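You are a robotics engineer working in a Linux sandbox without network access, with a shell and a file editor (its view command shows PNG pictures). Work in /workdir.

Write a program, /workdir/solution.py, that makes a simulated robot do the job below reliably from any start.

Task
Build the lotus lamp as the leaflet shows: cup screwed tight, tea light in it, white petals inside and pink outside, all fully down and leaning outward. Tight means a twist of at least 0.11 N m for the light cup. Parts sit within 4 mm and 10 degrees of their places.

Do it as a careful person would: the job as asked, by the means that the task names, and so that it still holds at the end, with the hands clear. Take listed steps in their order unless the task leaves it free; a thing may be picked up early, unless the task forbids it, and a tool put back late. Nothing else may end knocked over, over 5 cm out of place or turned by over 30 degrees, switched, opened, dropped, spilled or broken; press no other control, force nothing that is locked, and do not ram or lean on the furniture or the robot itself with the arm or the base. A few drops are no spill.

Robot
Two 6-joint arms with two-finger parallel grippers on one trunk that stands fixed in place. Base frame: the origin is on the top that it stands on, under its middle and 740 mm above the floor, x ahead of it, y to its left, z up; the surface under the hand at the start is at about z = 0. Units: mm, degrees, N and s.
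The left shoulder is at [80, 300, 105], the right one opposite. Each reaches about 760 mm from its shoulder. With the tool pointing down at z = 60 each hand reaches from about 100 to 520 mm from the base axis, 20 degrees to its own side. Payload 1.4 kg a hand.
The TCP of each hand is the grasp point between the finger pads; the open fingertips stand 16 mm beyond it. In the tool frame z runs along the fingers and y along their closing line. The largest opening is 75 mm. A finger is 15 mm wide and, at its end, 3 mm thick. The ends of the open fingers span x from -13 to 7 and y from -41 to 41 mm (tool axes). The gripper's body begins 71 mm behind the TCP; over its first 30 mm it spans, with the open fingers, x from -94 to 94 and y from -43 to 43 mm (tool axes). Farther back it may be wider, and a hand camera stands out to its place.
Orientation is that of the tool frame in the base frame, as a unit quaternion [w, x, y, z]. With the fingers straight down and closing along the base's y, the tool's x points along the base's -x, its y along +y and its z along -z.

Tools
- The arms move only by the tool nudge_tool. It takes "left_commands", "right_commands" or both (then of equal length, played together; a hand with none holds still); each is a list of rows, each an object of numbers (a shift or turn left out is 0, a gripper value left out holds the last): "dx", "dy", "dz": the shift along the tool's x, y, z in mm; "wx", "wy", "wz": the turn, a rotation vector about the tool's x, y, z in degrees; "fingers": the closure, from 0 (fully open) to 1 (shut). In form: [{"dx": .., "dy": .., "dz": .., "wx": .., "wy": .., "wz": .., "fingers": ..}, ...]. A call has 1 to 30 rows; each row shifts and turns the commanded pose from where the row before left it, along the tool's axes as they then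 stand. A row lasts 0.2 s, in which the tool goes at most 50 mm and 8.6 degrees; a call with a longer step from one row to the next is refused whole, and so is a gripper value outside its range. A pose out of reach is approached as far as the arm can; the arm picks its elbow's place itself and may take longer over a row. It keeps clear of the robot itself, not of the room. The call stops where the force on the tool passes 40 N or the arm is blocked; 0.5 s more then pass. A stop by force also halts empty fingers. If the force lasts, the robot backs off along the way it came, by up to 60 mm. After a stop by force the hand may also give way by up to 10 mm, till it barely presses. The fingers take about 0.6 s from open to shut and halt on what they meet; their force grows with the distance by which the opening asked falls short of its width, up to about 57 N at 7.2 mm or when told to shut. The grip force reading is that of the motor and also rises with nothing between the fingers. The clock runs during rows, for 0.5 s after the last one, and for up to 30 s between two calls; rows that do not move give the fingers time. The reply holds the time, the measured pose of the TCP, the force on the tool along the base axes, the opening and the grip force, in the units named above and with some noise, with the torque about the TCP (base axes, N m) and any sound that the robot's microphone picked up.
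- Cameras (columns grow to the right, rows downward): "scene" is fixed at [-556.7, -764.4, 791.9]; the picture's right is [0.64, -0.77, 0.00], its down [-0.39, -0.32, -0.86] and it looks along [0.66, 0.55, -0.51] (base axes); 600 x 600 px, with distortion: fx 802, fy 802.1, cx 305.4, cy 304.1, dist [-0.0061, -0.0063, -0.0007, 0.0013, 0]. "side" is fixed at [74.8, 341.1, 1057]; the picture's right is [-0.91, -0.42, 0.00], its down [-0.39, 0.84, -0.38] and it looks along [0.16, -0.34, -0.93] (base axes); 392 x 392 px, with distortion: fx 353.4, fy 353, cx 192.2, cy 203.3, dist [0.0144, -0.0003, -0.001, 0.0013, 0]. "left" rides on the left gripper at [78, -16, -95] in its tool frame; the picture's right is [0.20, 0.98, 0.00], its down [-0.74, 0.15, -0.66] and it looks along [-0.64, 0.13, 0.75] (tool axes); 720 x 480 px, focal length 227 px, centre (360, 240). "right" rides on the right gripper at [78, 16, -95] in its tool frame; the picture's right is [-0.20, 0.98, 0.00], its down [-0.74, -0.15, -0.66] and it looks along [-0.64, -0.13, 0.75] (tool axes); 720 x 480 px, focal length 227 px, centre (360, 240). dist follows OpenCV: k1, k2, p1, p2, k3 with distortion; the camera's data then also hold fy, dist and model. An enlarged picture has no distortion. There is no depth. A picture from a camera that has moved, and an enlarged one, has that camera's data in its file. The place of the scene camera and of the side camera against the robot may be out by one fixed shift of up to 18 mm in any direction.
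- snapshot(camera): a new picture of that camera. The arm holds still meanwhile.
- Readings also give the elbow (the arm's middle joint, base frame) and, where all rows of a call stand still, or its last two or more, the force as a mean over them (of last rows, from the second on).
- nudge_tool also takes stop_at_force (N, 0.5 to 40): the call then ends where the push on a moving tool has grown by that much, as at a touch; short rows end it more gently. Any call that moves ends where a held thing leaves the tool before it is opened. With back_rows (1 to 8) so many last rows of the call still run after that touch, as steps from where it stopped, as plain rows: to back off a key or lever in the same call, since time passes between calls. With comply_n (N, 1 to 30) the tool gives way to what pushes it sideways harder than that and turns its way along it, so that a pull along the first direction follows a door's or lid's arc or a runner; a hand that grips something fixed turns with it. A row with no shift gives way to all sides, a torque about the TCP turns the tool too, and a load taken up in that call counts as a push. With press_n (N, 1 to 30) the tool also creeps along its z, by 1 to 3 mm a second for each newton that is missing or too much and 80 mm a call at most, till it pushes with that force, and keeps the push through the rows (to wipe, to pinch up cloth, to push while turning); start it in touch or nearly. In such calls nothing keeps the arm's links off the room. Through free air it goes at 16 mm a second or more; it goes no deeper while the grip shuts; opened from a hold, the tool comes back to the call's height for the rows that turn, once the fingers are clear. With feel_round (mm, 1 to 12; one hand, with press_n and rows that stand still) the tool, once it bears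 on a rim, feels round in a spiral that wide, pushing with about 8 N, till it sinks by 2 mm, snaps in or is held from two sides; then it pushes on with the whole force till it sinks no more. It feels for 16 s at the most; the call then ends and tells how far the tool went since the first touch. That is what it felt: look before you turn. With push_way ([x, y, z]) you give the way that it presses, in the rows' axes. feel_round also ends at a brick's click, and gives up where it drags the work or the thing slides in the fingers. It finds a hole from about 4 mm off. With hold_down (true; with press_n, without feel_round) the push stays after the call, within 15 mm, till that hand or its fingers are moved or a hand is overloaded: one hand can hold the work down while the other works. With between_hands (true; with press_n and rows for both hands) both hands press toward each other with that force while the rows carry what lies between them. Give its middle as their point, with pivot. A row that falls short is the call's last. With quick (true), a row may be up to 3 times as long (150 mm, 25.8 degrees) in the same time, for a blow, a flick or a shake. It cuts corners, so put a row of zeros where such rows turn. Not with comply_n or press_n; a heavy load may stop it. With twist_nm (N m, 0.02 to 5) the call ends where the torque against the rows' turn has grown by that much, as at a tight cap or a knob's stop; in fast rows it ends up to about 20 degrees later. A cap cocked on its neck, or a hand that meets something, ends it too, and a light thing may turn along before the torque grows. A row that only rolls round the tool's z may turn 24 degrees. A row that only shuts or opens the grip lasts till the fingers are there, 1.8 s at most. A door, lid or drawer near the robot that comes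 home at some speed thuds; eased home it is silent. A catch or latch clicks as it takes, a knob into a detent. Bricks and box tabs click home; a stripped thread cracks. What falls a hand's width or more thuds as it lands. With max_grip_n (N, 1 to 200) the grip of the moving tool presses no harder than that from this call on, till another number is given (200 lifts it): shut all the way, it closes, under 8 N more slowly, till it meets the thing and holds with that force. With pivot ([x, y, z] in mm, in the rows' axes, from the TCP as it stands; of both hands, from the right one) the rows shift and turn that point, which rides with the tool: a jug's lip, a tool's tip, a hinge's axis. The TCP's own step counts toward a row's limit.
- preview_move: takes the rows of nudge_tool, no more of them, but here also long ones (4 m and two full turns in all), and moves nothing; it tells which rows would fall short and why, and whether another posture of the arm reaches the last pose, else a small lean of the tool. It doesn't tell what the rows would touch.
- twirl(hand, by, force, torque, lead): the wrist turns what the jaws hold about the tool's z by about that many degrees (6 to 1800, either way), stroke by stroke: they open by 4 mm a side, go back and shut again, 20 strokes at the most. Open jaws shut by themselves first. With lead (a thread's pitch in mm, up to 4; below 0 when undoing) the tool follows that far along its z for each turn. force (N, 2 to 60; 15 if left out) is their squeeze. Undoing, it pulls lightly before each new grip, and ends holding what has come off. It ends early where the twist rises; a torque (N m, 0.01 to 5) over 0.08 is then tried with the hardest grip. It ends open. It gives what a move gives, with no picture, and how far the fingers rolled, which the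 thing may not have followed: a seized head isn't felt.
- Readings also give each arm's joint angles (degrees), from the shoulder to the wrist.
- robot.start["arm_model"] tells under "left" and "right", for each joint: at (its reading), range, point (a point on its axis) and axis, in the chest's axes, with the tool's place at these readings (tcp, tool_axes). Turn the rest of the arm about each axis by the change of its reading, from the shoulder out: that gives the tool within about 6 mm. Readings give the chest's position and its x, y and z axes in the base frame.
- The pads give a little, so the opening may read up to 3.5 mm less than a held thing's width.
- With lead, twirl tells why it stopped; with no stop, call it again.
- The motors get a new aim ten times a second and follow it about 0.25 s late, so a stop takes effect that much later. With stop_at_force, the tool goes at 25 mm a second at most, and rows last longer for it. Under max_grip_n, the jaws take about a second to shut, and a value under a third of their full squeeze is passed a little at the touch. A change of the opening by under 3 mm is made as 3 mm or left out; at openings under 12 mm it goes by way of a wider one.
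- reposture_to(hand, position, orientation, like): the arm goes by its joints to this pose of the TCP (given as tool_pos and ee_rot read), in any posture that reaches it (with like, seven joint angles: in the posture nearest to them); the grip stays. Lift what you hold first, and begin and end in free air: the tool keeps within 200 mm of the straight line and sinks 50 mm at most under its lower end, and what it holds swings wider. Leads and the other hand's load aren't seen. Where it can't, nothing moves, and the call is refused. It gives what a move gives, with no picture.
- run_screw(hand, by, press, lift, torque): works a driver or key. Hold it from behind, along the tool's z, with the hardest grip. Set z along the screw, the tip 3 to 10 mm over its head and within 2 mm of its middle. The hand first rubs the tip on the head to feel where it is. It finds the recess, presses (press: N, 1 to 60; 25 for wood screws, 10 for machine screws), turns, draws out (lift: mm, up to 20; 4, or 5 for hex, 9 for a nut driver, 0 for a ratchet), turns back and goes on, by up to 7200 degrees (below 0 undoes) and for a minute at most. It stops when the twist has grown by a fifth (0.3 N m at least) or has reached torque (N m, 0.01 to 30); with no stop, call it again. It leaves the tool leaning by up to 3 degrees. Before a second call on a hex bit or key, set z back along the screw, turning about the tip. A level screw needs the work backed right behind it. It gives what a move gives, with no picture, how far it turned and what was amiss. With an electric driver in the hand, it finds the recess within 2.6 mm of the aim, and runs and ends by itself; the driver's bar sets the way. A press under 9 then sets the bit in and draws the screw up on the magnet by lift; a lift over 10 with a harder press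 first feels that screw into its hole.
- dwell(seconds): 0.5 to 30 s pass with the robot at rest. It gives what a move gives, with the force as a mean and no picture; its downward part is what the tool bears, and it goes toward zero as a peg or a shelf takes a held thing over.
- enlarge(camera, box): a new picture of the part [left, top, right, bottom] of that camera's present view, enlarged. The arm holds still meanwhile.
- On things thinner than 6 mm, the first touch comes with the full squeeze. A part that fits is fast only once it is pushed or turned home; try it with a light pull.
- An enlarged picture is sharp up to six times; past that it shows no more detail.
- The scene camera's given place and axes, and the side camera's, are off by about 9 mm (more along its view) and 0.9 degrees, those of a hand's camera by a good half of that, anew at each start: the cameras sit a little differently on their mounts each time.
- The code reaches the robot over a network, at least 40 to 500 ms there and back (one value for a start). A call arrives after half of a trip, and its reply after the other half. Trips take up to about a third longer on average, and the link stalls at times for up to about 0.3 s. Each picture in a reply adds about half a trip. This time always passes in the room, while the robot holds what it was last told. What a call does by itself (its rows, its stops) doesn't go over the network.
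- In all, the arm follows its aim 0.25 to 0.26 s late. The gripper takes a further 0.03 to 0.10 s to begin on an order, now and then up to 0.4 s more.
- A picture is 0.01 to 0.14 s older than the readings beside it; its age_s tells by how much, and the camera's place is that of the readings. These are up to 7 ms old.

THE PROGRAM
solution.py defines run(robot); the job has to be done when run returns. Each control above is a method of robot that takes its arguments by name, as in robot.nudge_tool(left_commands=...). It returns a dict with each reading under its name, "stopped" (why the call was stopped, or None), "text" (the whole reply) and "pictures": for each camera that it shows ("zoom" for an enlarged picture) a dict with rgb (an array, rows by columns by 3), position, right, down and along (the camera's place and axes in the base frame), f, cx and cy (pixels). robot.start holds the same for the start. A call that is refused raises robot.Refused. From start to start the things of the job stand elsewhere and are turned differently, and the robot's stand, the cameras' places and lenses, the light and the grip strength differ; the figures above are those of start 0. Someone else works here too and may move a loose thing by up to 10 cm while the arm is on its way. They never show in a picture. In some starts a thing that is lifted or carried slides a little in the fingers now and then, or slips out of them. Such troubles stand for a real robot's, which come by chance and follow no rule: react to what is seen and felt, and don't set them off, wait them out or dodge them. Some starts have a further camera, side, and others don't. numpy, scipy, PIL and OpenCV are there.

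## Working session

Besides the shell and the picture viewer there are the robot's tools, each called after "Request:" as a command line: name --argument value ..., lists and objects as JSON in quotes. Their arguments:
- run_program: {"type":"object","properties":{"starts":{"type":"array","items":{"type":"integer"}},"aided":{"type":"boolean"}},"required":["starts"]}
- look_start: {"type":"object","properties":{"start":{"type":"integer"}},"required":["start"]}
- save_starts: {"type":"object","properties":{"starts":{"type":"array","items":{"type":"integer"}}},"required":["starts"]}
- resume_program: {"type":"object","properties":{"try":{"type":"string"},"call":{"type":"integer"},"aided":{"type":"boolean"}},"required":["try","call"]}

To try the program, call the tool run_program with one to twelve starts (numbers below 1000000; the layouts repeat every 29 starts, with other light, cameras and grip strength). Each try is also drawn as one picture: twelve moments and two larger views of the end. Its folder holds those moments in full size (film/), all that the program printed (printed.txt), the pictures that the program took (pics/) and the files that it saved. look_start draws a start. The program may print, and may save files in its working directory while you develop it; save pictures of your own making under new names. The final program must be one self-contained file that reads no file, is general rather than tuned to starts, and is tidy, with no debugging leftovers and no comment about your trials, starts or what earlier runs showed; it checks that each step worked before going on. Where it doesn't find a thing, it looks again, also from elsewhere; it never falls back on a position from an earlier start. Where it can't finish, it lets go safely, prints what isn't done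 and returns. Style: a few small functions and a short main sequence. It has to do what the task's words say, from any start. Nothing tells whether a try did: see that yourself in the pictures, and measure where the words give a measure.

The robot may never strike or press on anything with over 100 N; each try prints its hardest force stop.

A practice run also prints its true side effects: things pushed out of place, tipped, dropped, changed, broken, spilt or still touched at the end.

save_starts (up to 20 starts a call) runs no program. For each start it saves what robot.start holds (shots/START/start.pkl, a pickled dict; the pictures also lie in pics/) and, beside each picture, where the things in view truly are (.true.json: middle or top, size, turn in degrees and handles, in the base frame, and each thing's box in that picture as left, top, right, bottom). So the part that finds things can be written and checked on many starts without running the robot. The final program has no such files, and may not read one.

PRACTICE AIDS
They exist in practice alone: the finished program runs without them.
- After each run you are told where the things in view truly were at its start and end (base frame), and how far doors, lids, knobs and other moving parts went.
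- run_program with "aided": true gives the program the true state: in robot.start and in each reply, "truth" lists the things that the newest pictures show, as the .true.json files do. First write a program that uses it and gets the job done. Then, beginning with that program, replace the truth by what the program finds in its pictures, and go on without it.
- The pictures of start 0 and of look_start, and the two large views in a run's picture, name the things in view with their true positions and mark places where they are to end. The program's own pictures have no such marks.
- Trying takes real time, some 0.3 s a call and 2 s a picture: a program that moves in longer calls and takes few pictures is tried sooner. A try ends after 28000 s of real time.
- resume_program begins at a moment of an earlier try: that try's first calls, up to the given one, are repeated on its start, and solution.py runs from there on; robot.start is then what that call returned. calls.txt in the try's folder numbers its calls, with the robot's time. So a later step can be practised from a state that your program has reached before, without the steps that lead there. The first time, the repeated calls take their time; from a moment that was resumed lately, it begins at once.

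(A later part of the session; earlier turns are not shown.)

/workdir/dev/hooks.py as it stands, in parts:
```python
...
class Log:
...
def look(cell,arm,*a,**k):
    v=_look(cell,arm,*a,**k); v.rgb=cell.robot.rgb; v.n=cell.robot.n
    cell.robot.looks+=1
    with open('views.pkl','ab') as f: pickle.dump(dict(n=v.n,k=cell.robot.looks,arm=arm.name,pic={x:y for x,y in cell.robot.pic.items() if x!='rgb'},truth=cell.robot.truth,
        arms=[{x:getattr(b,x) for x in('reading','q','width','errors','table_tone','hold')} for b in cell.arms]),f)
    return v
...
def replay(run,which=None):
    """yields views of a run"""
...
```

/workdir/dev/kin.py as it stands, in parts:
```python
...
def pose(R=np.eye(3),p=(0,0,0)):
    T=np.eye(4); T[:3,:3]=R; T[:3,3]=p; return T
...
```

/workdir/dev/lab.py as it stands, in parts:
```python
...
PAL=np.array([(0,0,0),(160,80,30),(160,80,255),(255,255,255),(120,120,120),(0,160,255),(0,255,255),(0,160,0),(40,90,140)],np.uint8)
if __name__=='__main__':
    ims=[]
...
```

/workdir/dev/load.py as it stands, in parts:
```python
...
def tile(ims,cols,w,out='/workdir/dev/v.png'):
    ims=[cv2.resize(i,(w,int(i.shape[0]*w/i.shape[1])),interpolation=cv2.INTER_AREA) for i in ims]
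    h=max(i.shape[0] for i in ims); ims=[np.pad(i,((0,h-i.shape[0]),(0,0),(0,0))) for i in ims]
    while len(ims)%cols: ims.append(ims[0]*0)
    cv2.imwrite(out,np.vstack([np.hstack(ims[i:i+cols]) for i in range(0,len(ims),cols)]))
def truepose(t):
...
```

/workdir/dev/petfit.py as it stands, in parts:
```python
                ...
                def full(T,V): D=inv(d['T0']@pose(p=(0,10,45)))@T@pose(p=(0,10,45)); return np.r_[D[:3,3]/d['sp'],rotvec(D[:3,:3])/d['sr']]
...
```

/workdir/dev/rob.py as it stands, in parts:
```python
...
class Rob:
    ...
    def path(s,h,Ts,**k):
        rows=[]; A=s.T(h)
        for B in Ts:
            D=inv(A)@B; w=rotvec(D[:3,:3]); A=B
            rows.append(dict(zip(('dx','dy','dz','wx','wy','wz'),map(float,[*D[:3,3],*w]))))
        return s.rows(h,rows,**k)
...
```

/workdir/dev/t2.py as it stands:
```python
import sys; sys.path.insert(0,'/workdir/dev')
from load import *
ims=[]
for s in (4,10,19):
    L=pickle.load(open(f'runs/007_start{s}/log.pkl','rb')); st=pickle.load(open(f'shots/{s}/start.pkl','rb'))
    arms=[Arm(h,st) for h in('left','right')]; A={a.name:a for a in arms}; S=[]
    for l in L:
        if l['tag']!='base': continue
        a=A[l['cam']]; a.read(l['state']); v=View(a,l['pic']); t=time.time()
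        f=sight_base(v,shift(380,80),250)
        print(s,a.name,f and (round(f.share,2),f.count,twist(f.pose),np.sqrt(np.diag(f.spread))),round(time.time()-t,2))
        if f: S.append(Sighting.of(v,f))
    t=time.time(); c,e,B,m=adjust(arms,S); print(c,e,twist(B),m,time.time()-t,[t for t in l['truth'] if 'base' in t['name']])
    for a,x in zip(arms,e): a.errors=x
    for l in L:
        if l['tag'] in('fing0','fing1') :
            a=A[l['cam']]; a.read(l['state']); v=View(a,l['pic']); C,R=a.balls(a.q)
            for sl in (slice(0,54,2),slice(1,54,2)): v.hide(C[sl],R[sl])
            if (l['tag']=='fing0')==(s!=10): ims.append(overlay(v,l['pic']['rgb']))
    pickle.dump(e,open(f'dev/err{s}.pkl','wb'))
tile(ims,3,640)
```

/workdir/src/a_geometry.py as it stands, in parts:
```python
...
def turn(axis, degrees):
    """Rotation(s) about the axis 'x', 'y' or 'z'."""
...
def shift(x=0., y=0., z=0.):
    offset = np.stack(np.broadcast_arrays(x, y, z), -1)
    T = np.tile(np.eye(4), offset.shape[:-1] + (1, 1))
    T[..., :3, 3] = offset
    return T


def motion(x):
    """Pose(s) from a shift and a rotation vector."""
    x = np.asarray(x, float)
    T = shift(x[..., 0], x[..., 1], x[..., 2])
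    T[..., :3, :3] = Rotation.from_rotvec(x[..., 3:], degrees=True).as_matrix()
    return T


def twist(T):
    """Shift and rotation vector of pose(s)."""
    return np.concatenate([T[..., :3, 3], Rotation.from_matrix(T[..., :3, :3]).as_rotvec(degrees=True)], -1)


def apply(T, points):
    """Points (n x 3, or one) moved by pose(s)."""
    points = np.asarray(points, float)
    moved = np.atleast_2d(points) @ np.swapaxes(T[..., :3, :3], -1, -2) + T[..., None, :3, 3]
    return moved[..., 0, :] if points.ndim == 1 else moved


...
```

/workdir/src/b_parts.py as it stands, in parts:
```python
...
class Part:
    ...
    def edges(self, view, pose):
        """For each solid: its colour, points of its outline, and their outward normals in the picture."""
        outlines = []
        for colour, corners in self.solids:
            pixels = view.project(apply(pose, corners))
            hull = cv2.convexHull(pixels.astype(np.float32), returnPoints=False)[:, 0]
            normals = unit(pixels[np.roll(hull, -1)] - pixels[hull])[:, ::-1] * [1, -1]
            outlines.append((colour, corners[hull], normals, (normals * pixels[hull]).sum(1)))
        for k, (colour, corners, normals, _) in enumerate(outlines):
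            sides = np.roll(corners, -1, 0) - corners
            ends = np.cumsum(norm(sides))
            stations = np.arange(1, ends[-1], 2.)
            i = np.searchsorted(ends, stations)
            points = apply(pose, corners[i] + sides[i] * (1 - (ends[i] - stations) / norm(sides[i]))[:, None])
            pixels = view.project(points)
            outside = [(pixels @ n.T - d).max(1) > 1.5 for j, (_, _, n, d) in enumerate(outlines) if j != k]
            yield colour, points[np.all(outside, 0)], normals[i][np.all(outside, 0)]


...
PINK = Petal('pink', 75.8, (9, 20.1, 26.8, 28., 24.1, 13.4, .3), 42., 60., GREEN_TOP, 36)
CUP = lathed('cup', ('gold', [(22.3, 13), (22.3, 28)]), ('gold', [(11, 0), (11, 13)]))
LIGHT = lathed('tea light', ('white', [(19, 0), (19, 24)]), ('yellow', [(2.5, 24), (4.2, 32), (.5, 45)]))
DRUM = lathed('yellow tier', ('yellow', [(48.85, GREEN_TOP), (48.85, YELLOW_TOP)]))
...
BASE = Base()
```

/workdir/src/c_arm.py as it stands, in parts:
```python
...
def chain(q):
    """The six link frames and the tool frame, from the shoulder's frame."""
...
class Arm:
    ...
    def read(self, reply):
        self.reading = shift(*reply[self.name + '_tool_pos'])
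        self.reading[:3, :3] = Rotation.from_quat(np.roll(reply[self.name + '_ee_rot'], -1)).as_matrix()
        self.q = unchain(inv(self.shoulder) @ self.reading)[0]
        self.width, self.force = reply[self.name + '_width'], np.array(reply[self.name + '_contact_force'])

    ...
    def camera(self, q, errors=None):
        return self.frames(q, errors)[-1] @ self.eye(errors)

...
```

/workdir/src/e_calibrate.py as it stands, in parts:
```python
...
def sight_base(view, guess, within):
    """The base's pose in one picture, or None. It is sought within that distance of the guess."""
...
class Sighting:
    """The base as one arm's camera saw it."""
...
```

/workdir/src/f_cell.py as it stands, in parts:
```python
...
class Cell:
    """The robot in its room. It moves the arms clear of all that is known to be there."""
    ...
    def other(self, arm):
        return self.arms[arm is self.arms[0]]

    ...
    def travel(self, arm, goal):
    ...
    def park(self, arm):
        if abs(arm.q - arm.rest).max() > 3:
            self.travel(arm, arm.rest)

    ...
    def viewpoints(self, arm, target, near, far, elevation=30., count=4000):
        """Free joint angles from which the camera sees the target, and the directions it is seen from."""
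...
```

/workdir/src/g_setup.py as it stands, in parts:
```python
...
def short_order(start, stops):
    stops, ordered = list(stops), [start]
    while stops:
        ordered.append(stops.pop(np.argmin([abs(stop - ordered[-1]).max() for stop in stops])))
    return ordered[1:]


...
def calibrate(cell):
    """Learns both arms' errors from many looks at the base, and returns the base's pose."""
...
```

View /workdir/dev/v.png

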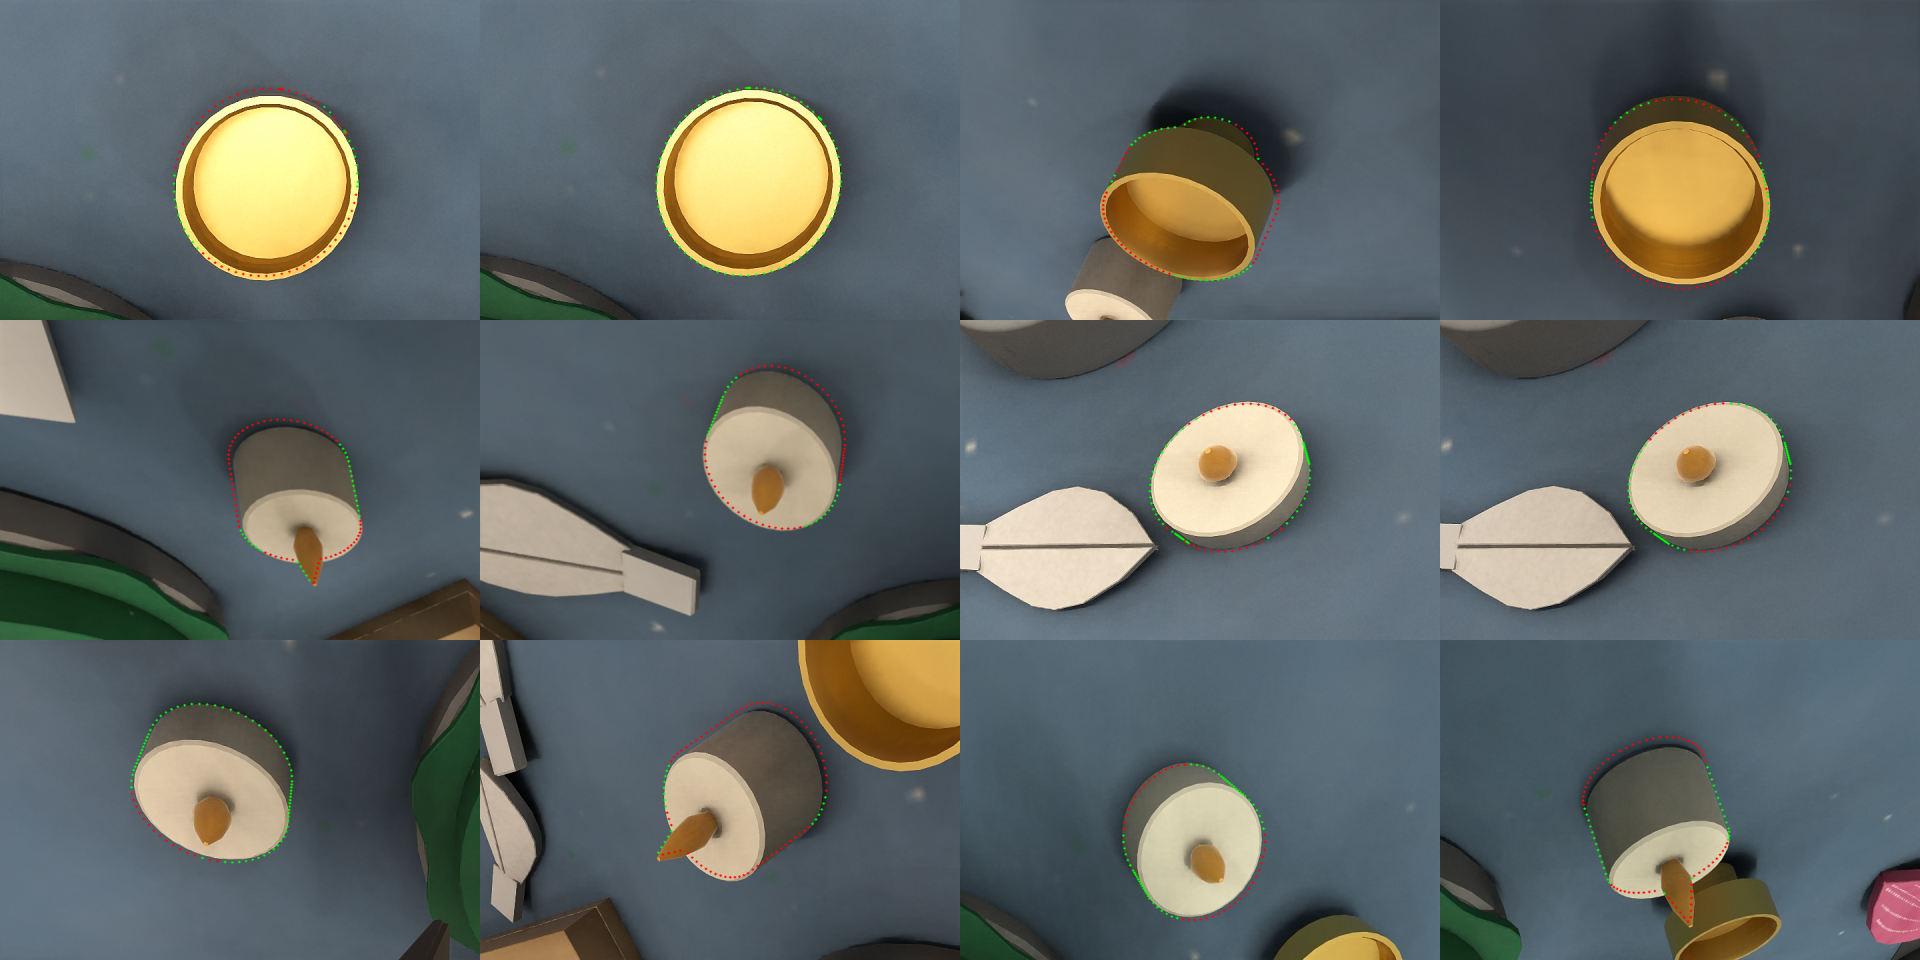

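```bash
cd /workdir; python3 - <<'E'
s=open('src/b_parts.py').read()
s=s.replace("""            outside = [(pixels @ n.T - d).max(1) > 1.5 for j, (_, _, n, d) in enumerate(outlines) if j != k]
            yield colour, points[np.all(outside, 0)], normals[i][np.all(outside, 0)]""","""            outside = np.all([((pixels @ n.T - d).max(1) > 1.5) | (j == k) for j, (_, _, n, d) in enumerate(outlines)], 0)
            yield colour, points[outside], normals[i][outside]""")
s=s.replace("[(22.3, 13), (22.3, 28)]), ('gold', [(11, 0), (11, 13)])","[(22.8, 14), (22.8, 28)]), ('gold', [(12, 0), (12, 14)])").replace("(4.2, 32)","(5, 32)")
open('src/b_parts.py','w').write(s)
E
python3 dev/t2.py | cut -c1-60 | grep -E "left|right" | awk '{print $3,$4}' | tr '\n' ' ' | sed 's/(np.float64//g'
cat > solution.py <<'E'
import sys
sys.path.insert(0,'/workdir/dev')
from hooks import *
def run(robot):
    R=Log(robot); cell=Cell(R); t=time.time()
    base=calibrate(cell); out=[]
    for a in cell.arms:
        cell.park(cell.other(a))
        q,w=np.concatenate([np.hstack(cell.viewpoints(a,apply(base,BASE.centre),d,d+80,28,12000)) for d in (140,220,300,380)]),0
        q=q[:,:6]; sel=[q[0]]
        while len(sel)<24: sel.append(q[cdist(q*[1,1.5,1.5,1,1,.5],np.array(sel)*[1,1.5,1.5,1,1,.5]).min(1).argmax()])
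        for x in short_order(a.q,sel):
            q0=a.q; cell.travel(a,x); v=cell.look(a,apply(base,BASE.centre),90); f=sight_base(v,base,40)
            if f: s=Sighting.of(v,f); out.append(dict(arm=a.name,q=s.q,seen=s.seen,weight=s.weight,way=np.sign(x-q0),lag=a.q-x,truth=[t for t in R.truth if 'base' in t['name']]))
            else: print('miss',v.n)
    pickle.dump(out,open('sight.pkl','wb'))
E
```

```text
(0.92), 284, (0.9), 278, (0.91), 281, (0.91), 281, (0.91), 281, (0.96), 297, (0.88), 274, (0.92), 284, (0.98), 304, (1.0), 241, (0.89), 277, (0.97), 301, (0.97), 301, (0.92), 282, (1.0), 276, (0.9), 279, (0.98), 291, (0.93), 271, (0.92), 254, (1.0), 296, (1.0), 310, (1.0), 309, (0.93), 287, (0.98), 303, (0.96), 298, (0.98), 305, (0.99), 306, (0.88), 258, (0.9), 279, (0.92), 280, (0.96), 299, (0.97), 300, (1.0), 310, (1.0), 309, (0.98), 295, (0.92), 285, 
```

Request:
run_program --starts '[3,13]' --aided true

```text
start 3: the program crashed; ended at 166 s after 93 calls; force stops 0; side effects: none; picture: runs/010_start3/film.png
truly, at the start (base frame, mm): lotus base middle [394.0, -111.0, 32.0], turned -86.0 degrees; lotus petal middle [559.0, 189.0, 4.0], turned -11.0 degrees; lotus petal middle [397.0, 286.0, 4.0], turned -70.0 degrees; lotus petal middle [135.0, 116.0, 4.0], turned -163.0 degrees; lotus petal middle [428.0, 167.0, 48.0], turned -90.0 degrees; lotus petal middle [497.0, 61.0, 4.0], turned -158.0 degrees; lotus petal middle [155.0, -426.0, 11.0], turned -2.0 degrees; lotus petal middle [157.0, -199.0, 11.0], turned -97.0 degrees; lotus petal middle [370.0, -448.0, 18.0], turned -51.0 degrees; lotus petal middle [212.0, -344.0, 4.0], turned 154.0 degrees; lotus petal middle [520.0, -409.0, 11.0], turned 86.0 degrees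; battery tea light middle [243.0, -35.0, 23.0], turned 162.0 degrees; light cup middle [185.0, 49.0, 14.0], turned -24.0 degrees; petal rack middle [347.0, -325.0, 14.0], turned -90.0 degrees; petal rack middle [347.0, 125.0, 14.0], turned -90.0 degrees; tail feather middle [407.0, -557.0, 10.0], turned -2.0 degrees
truly, at the end (base frame, mm): lotus base middle [394.0, -111.0, 32.0], turned -86.0 degrees; lotus petal middle [559.0, 189.0, 4.0], turned -11.0 degrees; lotus petal middle [397.0, 286.0, 4.0], turned -70.0 degrees; lotus petal middle [135.0, 116.0, 4.0], turned -163.0 degrees; lotus petal middle [428.0, 167.0, 48.0], turned -90.0 degrees; lotus petal middle [497.0, 61.0, 4.0], turned -158.0 degrees; lotus petal middle [155.0, -426.0, 11.0], turned -2.0 degrees; lotus petal middle [157.0, -199.0, 11.0], turned -97.0 degrees; lotus petal middle [370.0, -448.0, 18.0], turned -51.0 degrees; lotus petal middle [212.0, -344.0, 4.0], turned 154.0 degrees; lotus petal middle [520.0, -409.0, 11.0], turned 86.0 degrees; battery tea light middle [243.0, -35.0, 23.0], turned 162.0 degrees; light cup middle [185.0, 49.0, 14.0], turned -24.0 degrees; long minute hand middle [179.0, 588.0, 5.0], turned -84.0 degrees; numbered petal ring middle [347.0, 650.0, 6.0], turned -100.0 degrees; petal rack middle [347.0, -325.0, 14.0], turned -90.0 degrees
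Traceback (most recent call last):
  File "solution.py", line 13, in run
    q0=a.q; cell.travel(a,x); v=cell.look(a,apply(base,BASE.centre),90); f=sight_base(v,base,40)
            ~~~~~~~~~~~^^^^^
  File "/workdir/src/f_cell.py", line 140, in travel
    raise Trouble('the %s arm was held up: %s' % (arm.name, stopped))
load.Trouble: the right arm was held up: None

start 13: the program ran to its end; ended at 251 s after 139 calls; force stops 0; side effects: none; picture: runs/010_start13/film.png
truly, at the start (base frame, mm): lotus base middle [432.0, 93.0, 32.0], turned 3.0 degrees; lotus petal middle [239.0, 464.0, 4.0], turned 156.0 degrees; lotus petal middle [151.0, 383.0, 4.0], turned 94.0 degrees; lotus petal middle [472.0, 324.0, 4.0], turned -18.0 degrees; lotus petal middle [526.0, 411.0, 4.0], turned -132.0 degrees; lotus petal middle [252.0, 149.0, 4.0], turned 123.0 degrees; lotus petal middle [259.0, 55.0, 11.0], turned 37.0 degrees; lotus petal middle [279.0, -256.0, 11.0], turned 73.0 degrees; lotus petal middle [346.0, -247.0, 23.0], turned 5.0 degrees; lotus petal middle [137.0, -194.0, 11.0], turned 68.0 degrees; lotus petal middle [152.0, -87.0, 11.0], turned -47.0 degrees; battery tea light middle [181.0, 294.0, 23.0], turned -13.0 degrees; light cup middle [118.0, 53.0, 14.0], turned -43.0 degrees; petal rack middle [347.0, 325.0, 14.0], turned -90.0 degrees; tail feather middle [407.0, -357.0, 10.0], turned -2.0 degrees; tail feather middle [335.0, -357.0, 10.0], turned 1.0 degrees
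truly, at the end (base frame, mm): lotus base middle [432.0, 93.0, 32.0], turned 3.0 degrees; lotus petal middle [239.0, 464.0, 4.0], turned 156.0 degrees; lotus petal middle [151.0, 383.0, 4.0], turned 94.0 degrees; lotus petal middle [472.0, 324.0, 4.0], turned -18.0 degrees; lotus petal middle [526.0, 411.0, 4.0], turned -132.0 degrees; lotus petal middle [252.0, 149.0, 4.0], turned 123.0 degrees; lotus petal middle [259.0, 55.0, 11.0], turned 37.0 degrees; lotus petal middle [279.0, -256.0, 11.0], turned 73.0 degrees; lotus petal middle [346.0, -247.0, 23.0], turned 5.0 degrees; lotus petal middle [137.0, -194.0, 11.0], turned 68.0 degrees; lotus petal middle [152.0, -87.0, 11.0], turned -47.0 degrees; battery tea light middle [181.0, 294.0, 23.0], turned -13.0 degrees; light cup middle [118.0, 53.0, 14.0], turned -43.0 degrees; petal rack middle [347.0, 325.0, 14.0], turned -90.0 degrees; petal rack middle [369.0, -133.0, 14.0], turned -88.0 degrees; leaflet middle [646.0, 100.0, 133.0], turned -90.0 degrees
```

```bash
cd /workdir; tail -8 runs/010_start3/log.txt | cut -c1-600; grep '|' runs/010_start*/log.txt | cut -c1-250 | sort | uniq -c | sort -rn | head
cat > dev/sag.py <<'E'
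import sys; sys.path.insert(0,'/workdir/dev')
from hooks import *
MASS=[(1,(0,0,130),1.15),(2,(-55,0,110),.68),(3,(-20,0,45),.46),(4,(0,0,20),.37),(6,(-40,0,-105),1.)]
def torques(q):
    F=chain(q); ax=[2,1,1,1,0,2]; t=np.zeros(q.shape)
    for k in range(6):
        for l,p,m in MASS:
            if l>=k: t[...,k]+=(F[k][...,:3,ax[k]]*np.cross(apply(F[l],p)-F[k][...,:3,3],[0,0,-9.81e-3*m])).sum(-1)
    return t
def data(run):
    out=[]; prev={}
    for v in replay(run):
        t=[t for t in v.truth if t['name']=='lotus base']
        if not t: continue
        B=truepose(t[0])[1]; f=sight_base(v,B,40)
        if f:
            f.pose=f.pose@turn('z',-72*np.round(twist(inv(B)@f.pose)[5]/72))
            s=Sighting.of(v,f); out.append(dict(arm=v.arm,q=s.q,seen=s.seen,B=B,way=np.sign(s.q-prev.get(v.arm.name,s.q)),sp=f.spread))
        prev[v.arm.name]=v.q
    return out
if __name__=='__main__':
  D={r:data(r) for r in('runs/010_start3','runs/010_start13')}; pickle.dump(D,open('dev/sag.pkl','wb'))
E
python3 dev/sag.py
cat > dev/sag2.py <<'E'
from sag import *
D=pickle.load(open('/workdir/dev/sag.pkl','rb'))
for r,d in D.items():
  for h in('left','right'):
    S=[x for x in d if x['arm'].name==h]; a=S[0]['arm']
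    q,seen,B,way,sp=[np.array([x[k] for x in S]) for k in('q','seen','B','way','sp')]; tq=torques(q)
    W=inv(np.linalg.cholesky(4*sp+np.diag([.15,.15,.15,.04,.04,.04])**2))
    print(r,h,len(S),'torque sd',tq.std(0))
    for name,use in (('plain',(0,0,0)),('sag',(1,0,0)),('sag+play',(1,1,0)),('sag+way',(1,0,1)),('all',(1,1,1))):
        prior=np.r_[Arm.DOUBT*[4,4,4,1,1,1,1,1,1,2,2,2,1,1,1,1,1,20],np.array([.01,.1,.2,.5,.5,1])*use[0]+1e-6,np.full(6,.3)*use[1]+1e-6,np.full(6,.3)*use[2]+1e-6]
        def err(p):
            p=p*prior; dq=p[18:24]*tq+p[24:30]*np.tanh(tq/.05)+p[30:36]*way
            E=a.camera(q+dq,p[:18])@seen; top=B@shift(z=53)
            return np.c_[E[:,:3,3]-top[:,:3,3],twist(E@inv(top))[:,3:]]
        s=least_squares(lambda p:np.r_[(W@err(p)[...,None]).ravel(),p],np.zeros(36),loss='soft_l1',f_scale=2)
        p=s.x*prior; print(f'  {name:9}',round(s.cost),err(s.x).std(0),*[p[18+6*i:24+6*i].round(2) for i in range(3) if use[i]])
        if name=='sag': print('       ',p[:18])
E
cd dev; python3 sag2.py
```

```text
#88 t=155.7 nudge_tool left n=4  [343.6, 143.3, 204.6] F [-2.3, -1.4, -0.7] M [-0.02, 0.07, 0.04] w 75.0 0.1 
    lag [ 0.59 -0.74 -0.82] [-0.03  0.57  0.22] q [  3.  -7. 145. -33.  73. -91.]
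#90 t=160.2 nudge_tool left n=16  [245.4, 483.6, 232.4] F [-0.1, 0.4, -0.5] M [-0.04, -0.05, 0.02] w 75.0 0.1 
    lag [ 1.36 -0.44 -1.33] [-0.04 -0.3   0.12] q [ 45. -25. 106.  59.  -0.  -0.]
#91 t=163.0 nudge_tool right n=10  [340.1, -182.5, 180.9] F [-0.7, -0.6, 3.0] M [-0.04, 0.07, 0.01] w 75.0 0.1 
    lag [-1.43  1.9   0.66] [-0.57 -0.17  0.15] q [ -5. -15. 125.  34. -49.  38.]
#93 t=165.6 nudge_tool right n=6  [144.9, -176.1, 290.9] F [1.1, 2.5, -2.1] M [0.06, -0.11, -0.06] w 75.0 0.1 
    lag [-0.58  2.6   0.05] [0.24 0.15 0.42] q [ 26. -58. 112.  67. -20.  26.]
runs/010_start3 left 33 torque sd [0.   3.33 0.56 0.51 0.28 0.02]
  plain     531 [0.92 0.69 0.78 0.32 0.17 0.18]
  sag       425 [0.78 0.62 0.72 0.31 0.12 0.1 ] [0.   0.04 0.11 0.1  0.63 0.57]
        [-0.02  0.7  -0.88  0.43 -1.5  -1.28 -0.18 -6.34 -0.3  -0.14  0.11  0.04 -3.2  -2.84 -1.31 -0.01 -1.18 -0.02]
  sag+play  370 [0.66 0.59 0.7  0.29 0.13 0.09] [-0.    0.05  0.07  0.2   0.33 -0.03] [-0.    0.01 -0.01  0.11  0.16  0.04]
  sag+way   394 [0.75 0.63 0.73 0.32 0.11 0.1 ] [-0.    0.04  0.1   0.15  0.42  0.29] [-0.02 -0.03 -0.   -0.   -0.09 -0.05]
  all       354 [0.68 0.58 0.69 0.3  0.12 0.09] [ 0.    0.05  0.07  0.22  0.24 -0.03] [ 0.    0.01 -0.01  0.11  0.15  0.02] [-0.02 -0.02  0.01  0.02 -0.05 -0.04]
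runs/010_start3 right 9 torque sd [0.   2.13 0.57 0.56 0.33 0.02]
  plain     78 [0.62 0.41 0.32 0.22 0.17 0.07]
  sag       61 [0.5  0.5  0.3  0.13 0.05 0.08] [0.   0.06 0.1  0.24 0.26 0.27]
        [ 0.31  0.25 -0.53  0.32  1.29  1.    2.67  0.66  2.24  0.43  0.64  0.31  2.26 -1.2  -1.48  0.13 -0.81  0.31]
  sag+play  55 [0.36 0.52 0.3  0.11 0.06 0.08] [0.   0.05 0.04 0.23 0.19 0.13] [0.   0.01 0.01 0.11 0.14 0.23]
  sag+way   37 [0.3  0.31 0.3  0.16 0.11 0.13] [-0.    0.07  0.16  0.16  0.65  0.59] [-0.17 -0.04 -0.08  0.01  0.   -0.03]
  all       35 [0.26 0.34 0.29 0.15 0.12 0.1 ] [0.   0.07 0.17 0.13 0.65 0.16] [ 0.    0.01 -0.01  0.06  0.04  0.29] [-0.17 -0.03 -0.07  0.   -0.02  0.01]
runs/010_start13 left 33 torque sd [0.   3.53 0.58 0.58 0.34 0.02]
  plain     570 [0.63 0.88 1.   0.28 0.22 0.16]
  sag       427 [0.52 0.8  0.88 0.18 0.15 0.15] [-0.    0.06  0.12  0.23  0.76  1.16]
        [ -0.05  -0.05  -0.97   2.48  -1.76  -0.1   -2.43   0.03 -10.87  -0.38  -0.28   0.03   7.66  -4.07  -3.35  -0.17  -0.66  -0.06]
  sag+play  334 [0.42 0.76 0.59 0.13 0.09 0.15] [0.   0.04 0.07 0.22 0.63 0.07] [-0.    0.3  -0.01  0.12  0.09  0.1 ]
  sag+way   374 [0.51 0.71 0.84 0.18 0.13 0.13] [-0.    0.05  0.08  0.29  0.55  1.  ] [-0.07  0.    0.04 -0.02 -0.09 -0.02]
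  all       265 [0.42 0.67 0.54 0.12 0.08 0.12] [-0.    0.05  0.01  0.3   0.27  0.  ] [ 0.    0.3  -0.    0.11  0.12  0.06] [-0.05 -0.01  0.03 -0.   -0.11 -0.01]
runs/010_start13 right 32 torque sd [0.   3.42 0.52 0.49 0.3  0.02]
  plain     441 [0.97 0.71 0.54 0.12 0.16 0.14]
  sag       337 [0.75 0.67 0.38 0.08 0.1  0.1 ] [-0.    0.02  0.11  0.21  0.53  0.51]
        [ 0.42  0.07 -0.82  0.67  1.4  -0.85 -0.11 -0.58  1.83 -0.19  0.08  0.01  4.18 -0.97 -0.79 -0.23 -0.47  0.42]
  sag+play  277 [0.64 0.57 0.36 0.08 0.1  0.08] [ 0.    0.04  0.08  0.19  0.23 -0.01] [ 0.   -0.01 -0.01  0.19  0.18  0.04]
  sag+way   272 [0.68 0.55 0.41 0.1  0.11 0.09] [0.   0.03 0.04 0.29 0.35 0.18] [-0.02 -0.    0.01 -0.01 -0.11 -0.02]
  all       226 [0.57 0.46 0.35 0.07 0.11 0.07] [-0.    0.05  0.03  0.25  0.14  0.07] [-0.   -0.01  0.    0.18  0.17  0.02] [-0.   -0.01  0.   -0.01 -0.08 -0.02]
```

```bash
cd /workdir/dev; cat > sag3.py <<'E'
from sag import *
D=pickle.load(open('/workdir/dev/sag.pkl','rb'))
def chain2(q,g):
    T=np.eye(4)
    for k,(axis,off) in enumerate(LINKS): T=T@shift(*off)@motion(g[k])@turn(axis,q[...,k])
    return T@shift(OFFSET,0,HAND)
for r,d in D.items():
  for h in('left','right'):
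    S=[x for x in d if x['arm'].name==h]; a=S[0]['arm']
    if len(S)<20: continue
    q,seen,B,way,sp=[np.array([x[k] for x in S]) for k in('q','seen','B','way','sp')]; tq=torques(q)
    W=inv(np.linalg.cholesky(4*sp+np.diag([.15,.15,.15,.04,.04,.04])**2))
    print(r,h,len(S))
    for name,use in (('fixed',(0,0,0,0)),('len',(1,0,0,0)),('axes',(0,1,0,0)),('scale',(0,0,1,0)),('gain',(0,0,0,1)),('all',(1,1,1,1))):
        prior=np.r_[Arm.DOUBT*[4,4,4,1,1,1,1,1,1,2,2,2,1,1,1,1,1,20],np.tile([1.5*use[0]]*3+[.4*use[1]]*3,6)+1e-6,.02*use[2]+1e-9,np.full(6,.01)*use[3]+1e-9]
        def err(p):
            p=p*prior; dq=np.array([0,.045,.07,.22,.3,0])*tq+np.array([0,.15,0,.13,.15,.08])*np.tanh(tq/.05)+p[55:61]*q
            sn=seen.copy(); sn[:,2,3]*=1+p[54]
            E=a.shoulder@motion(p[12:18])@chain2(q+dq+p[:6],p[18:54].reshape(6,6))@a.eye(p)@sn; top=B@shift(z=53)
            return np.c_[E[:,:3,3]-top[:,:3,3],twist(E@inv(top))[:,3:]]
        s=least_squares(lambda p:np.r_[(W@err(p)[...,None]).ravel(),p],np.zeros(61),loss='soft_l1',f_scale=2)
        p=s.x*prior; print(f'  {name:9}',round(s.cost),err(s.x).std(0),np.median(abs(err(s.x)),0),round(p[54]*100,2),p[55:]*100)
        if name in('len','axes'): print(p[18:54].reshape(6,6)[:,:3].ravel().round(1) if name=='len' else p[18:54].reshape(6,6)[:,3:].ravel())
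E
python3 sag3.py
```

```text
runs/010_start3 left 33
  fixed     372 [0.66 0.59 0.69 0.29 0.13 0.09] [0.55 0.38 0.32 0.08 0.11 0.06] 0.0 [-0. -0.  0. -0. -0.  0.]
  len       354 [0.64 0.66 0.69 0.29 0.13 0.08] [0.54 0.4  0.25 0.08 0.1  0.07] -0.0 [-0.  0. -0.  0.  0.  0.]
[-0.1 -0.1 -0.1 -0.3 -0.1 -0.1  0.1 -0.1 -0.2 -0.3 -0.1  0.8  0.1 -0.1  0.1  0.1  0.2  0.7]
  axes      310 [0.61 0.57 0.69 0.29 0.13 0.08] [0.33 0.29 0.26 0.09 0.11 0.05] 0.0 [-0.  0.  0.  0. -0. -0.]
[-0.03 -0.43  0.02  0.14  0.02 -1.07  0.11 -0.02 -0.02  0.04  0.01 -0.11 -0.05 -0.5  -0.14 -0.05  0.02 -0.03]
  scale     368 [0.65 0.62 0.71 0.29 0.12 0.08] [0.51 0.4  0.3  0.08 0.09 0.06] 0.26 [-0.  0.  0. -0.  0.  0.]
  gain      362 [0.62 0.62 0.69 0.3  0.13 0.1 ] [0.55 0.46 0.31 0.08 0.12 0.06] 0.0 [ 0.08  0.12 -0.01 -0.13 -0.15 -0.01]
  all       284 [0.59 0.61 0.64 0.32 0.12 0.07] [0.26 0.35 0.23 0.08 0.09 0.05] 0.35 [-0.07  0.02 -0.08  0.01 -0.2   0.04]
runs/010_start13 left 33
  fixed     371 [0.43 0.78 0.68 0.14 0.11 0.14] [0.29 0.61 0.42 0.06 0.06 0.09] 0.0 [-0. -0.  0.  0.  0. -0.]
  len       346 [0.44 0.74 0.65 0.13 0.11 0.15] [0.23 0.55 0.28 0.08 0.07 0.08] 0.0 [-0. -0.  0. -0.  0.  0.]
[ 0.1 -0.2 -0.4 -0.1 -0.1 -0.4  0.  -0.1 -0.3 -0.  -0.1 -0.6  0.2 -0.1  0.2  0.2 -0.2 -0.2]
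  axes      331 [0.43 0.68 0.66 0.14 0.11 0.13] [0.18 0.45 0.32 0.07 0.06 0.08] -0.0 [ 0.  0.  0. -0.  0. -0.]
[-0.08 -0.23 -0.02 -0.01 -0.01  0.95  0.11 -0.02  0.01  0.01  0.04 -0.05 -0.06 -0.17 -0.04 -0.06  0.08  0.  ]
  scale     371 [0.43 0.78 0.68 0.14 0.11 0.14] [0.32 0.61 0.43 0.06 0.06 0.09] -0.06 [-0.  0.  0. -0. -0.  0.]
  gain      347 [0.43 0.78 0.65 0.12 0.1  0.15] [0.26 0.62 0.27 0.04 0.07 0.1 ] 0.0 [-0.09 -0.06 -0.28 -0.27 -0.25 -0.04]
  all       296 [0.41 0.64 0.59 0.12 0.12 0.13] [0.22 0.32 0.33 0.07 0.09 0.09] -0.13 [-0.16 -0.23 -0.62 -0.41 -0.36 -0.02]
runs/010_start13 right 32
  fixed     282 [0.64 0.58 0.35 0.08 0.1  0.08] [0.49 0.52 0.27 0.05 0.09 0.06] -0.0 [-0. -0.  0. -0.  0.  0.]
  len       276 [0.66 0.56 0.37 0.07 0.09 0.08] [0.53 0.4  0.28 0.04 0.07 0.06] -0.0 [ 0.  0. -0.  0. -0.  0.]
[ 0.1 -0.  -0.2  0.5 -0.  -0.2 -0.  -0.  -0.3 -0.1 -0.   0.2 -0.1 -0.  -0.3 -0.1  0.   0.1]
  axes      248 [0.62 0.53 0.34 0.07 0.09 0.08] [0.45 0.32 0.22 0.04 0.05 0.06] 0.0 [ 0.  0. -0.  0.  0. -0.]
[-0.03 -0.17  0.02 -0.13 -0.02 -0.09 -0.04 -0.01 -0.04 -0.11  0.01 -0.02  0.05  0.14  0.09  0.05  0.04 -0.02]
  scale     282 [0.64 0.58 0.34 0.08 0.1  0.08] [0.5  0.52 0.25 0.05 0.09 0.07] -0.07 [ 0. -0. -0.  0.  0.  0.]
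  gain      278 [0.64 0.58 0.35 0.08 0.1  0.09] [0.44 0.46 0.26 0.05 0.07 0.06] -0.0 [ 0.05 -0.08 -0.06 -0.09 -0.03  0.  ]
  all       239 [0.64 0.51 0.34 0.07 0.08 0.08] [0.35 0.32 0.21 0.05 0.06 0.06] -0.08 [-0.07 -0.13 -0.09 -0.06 -0.14 -0.01]
```

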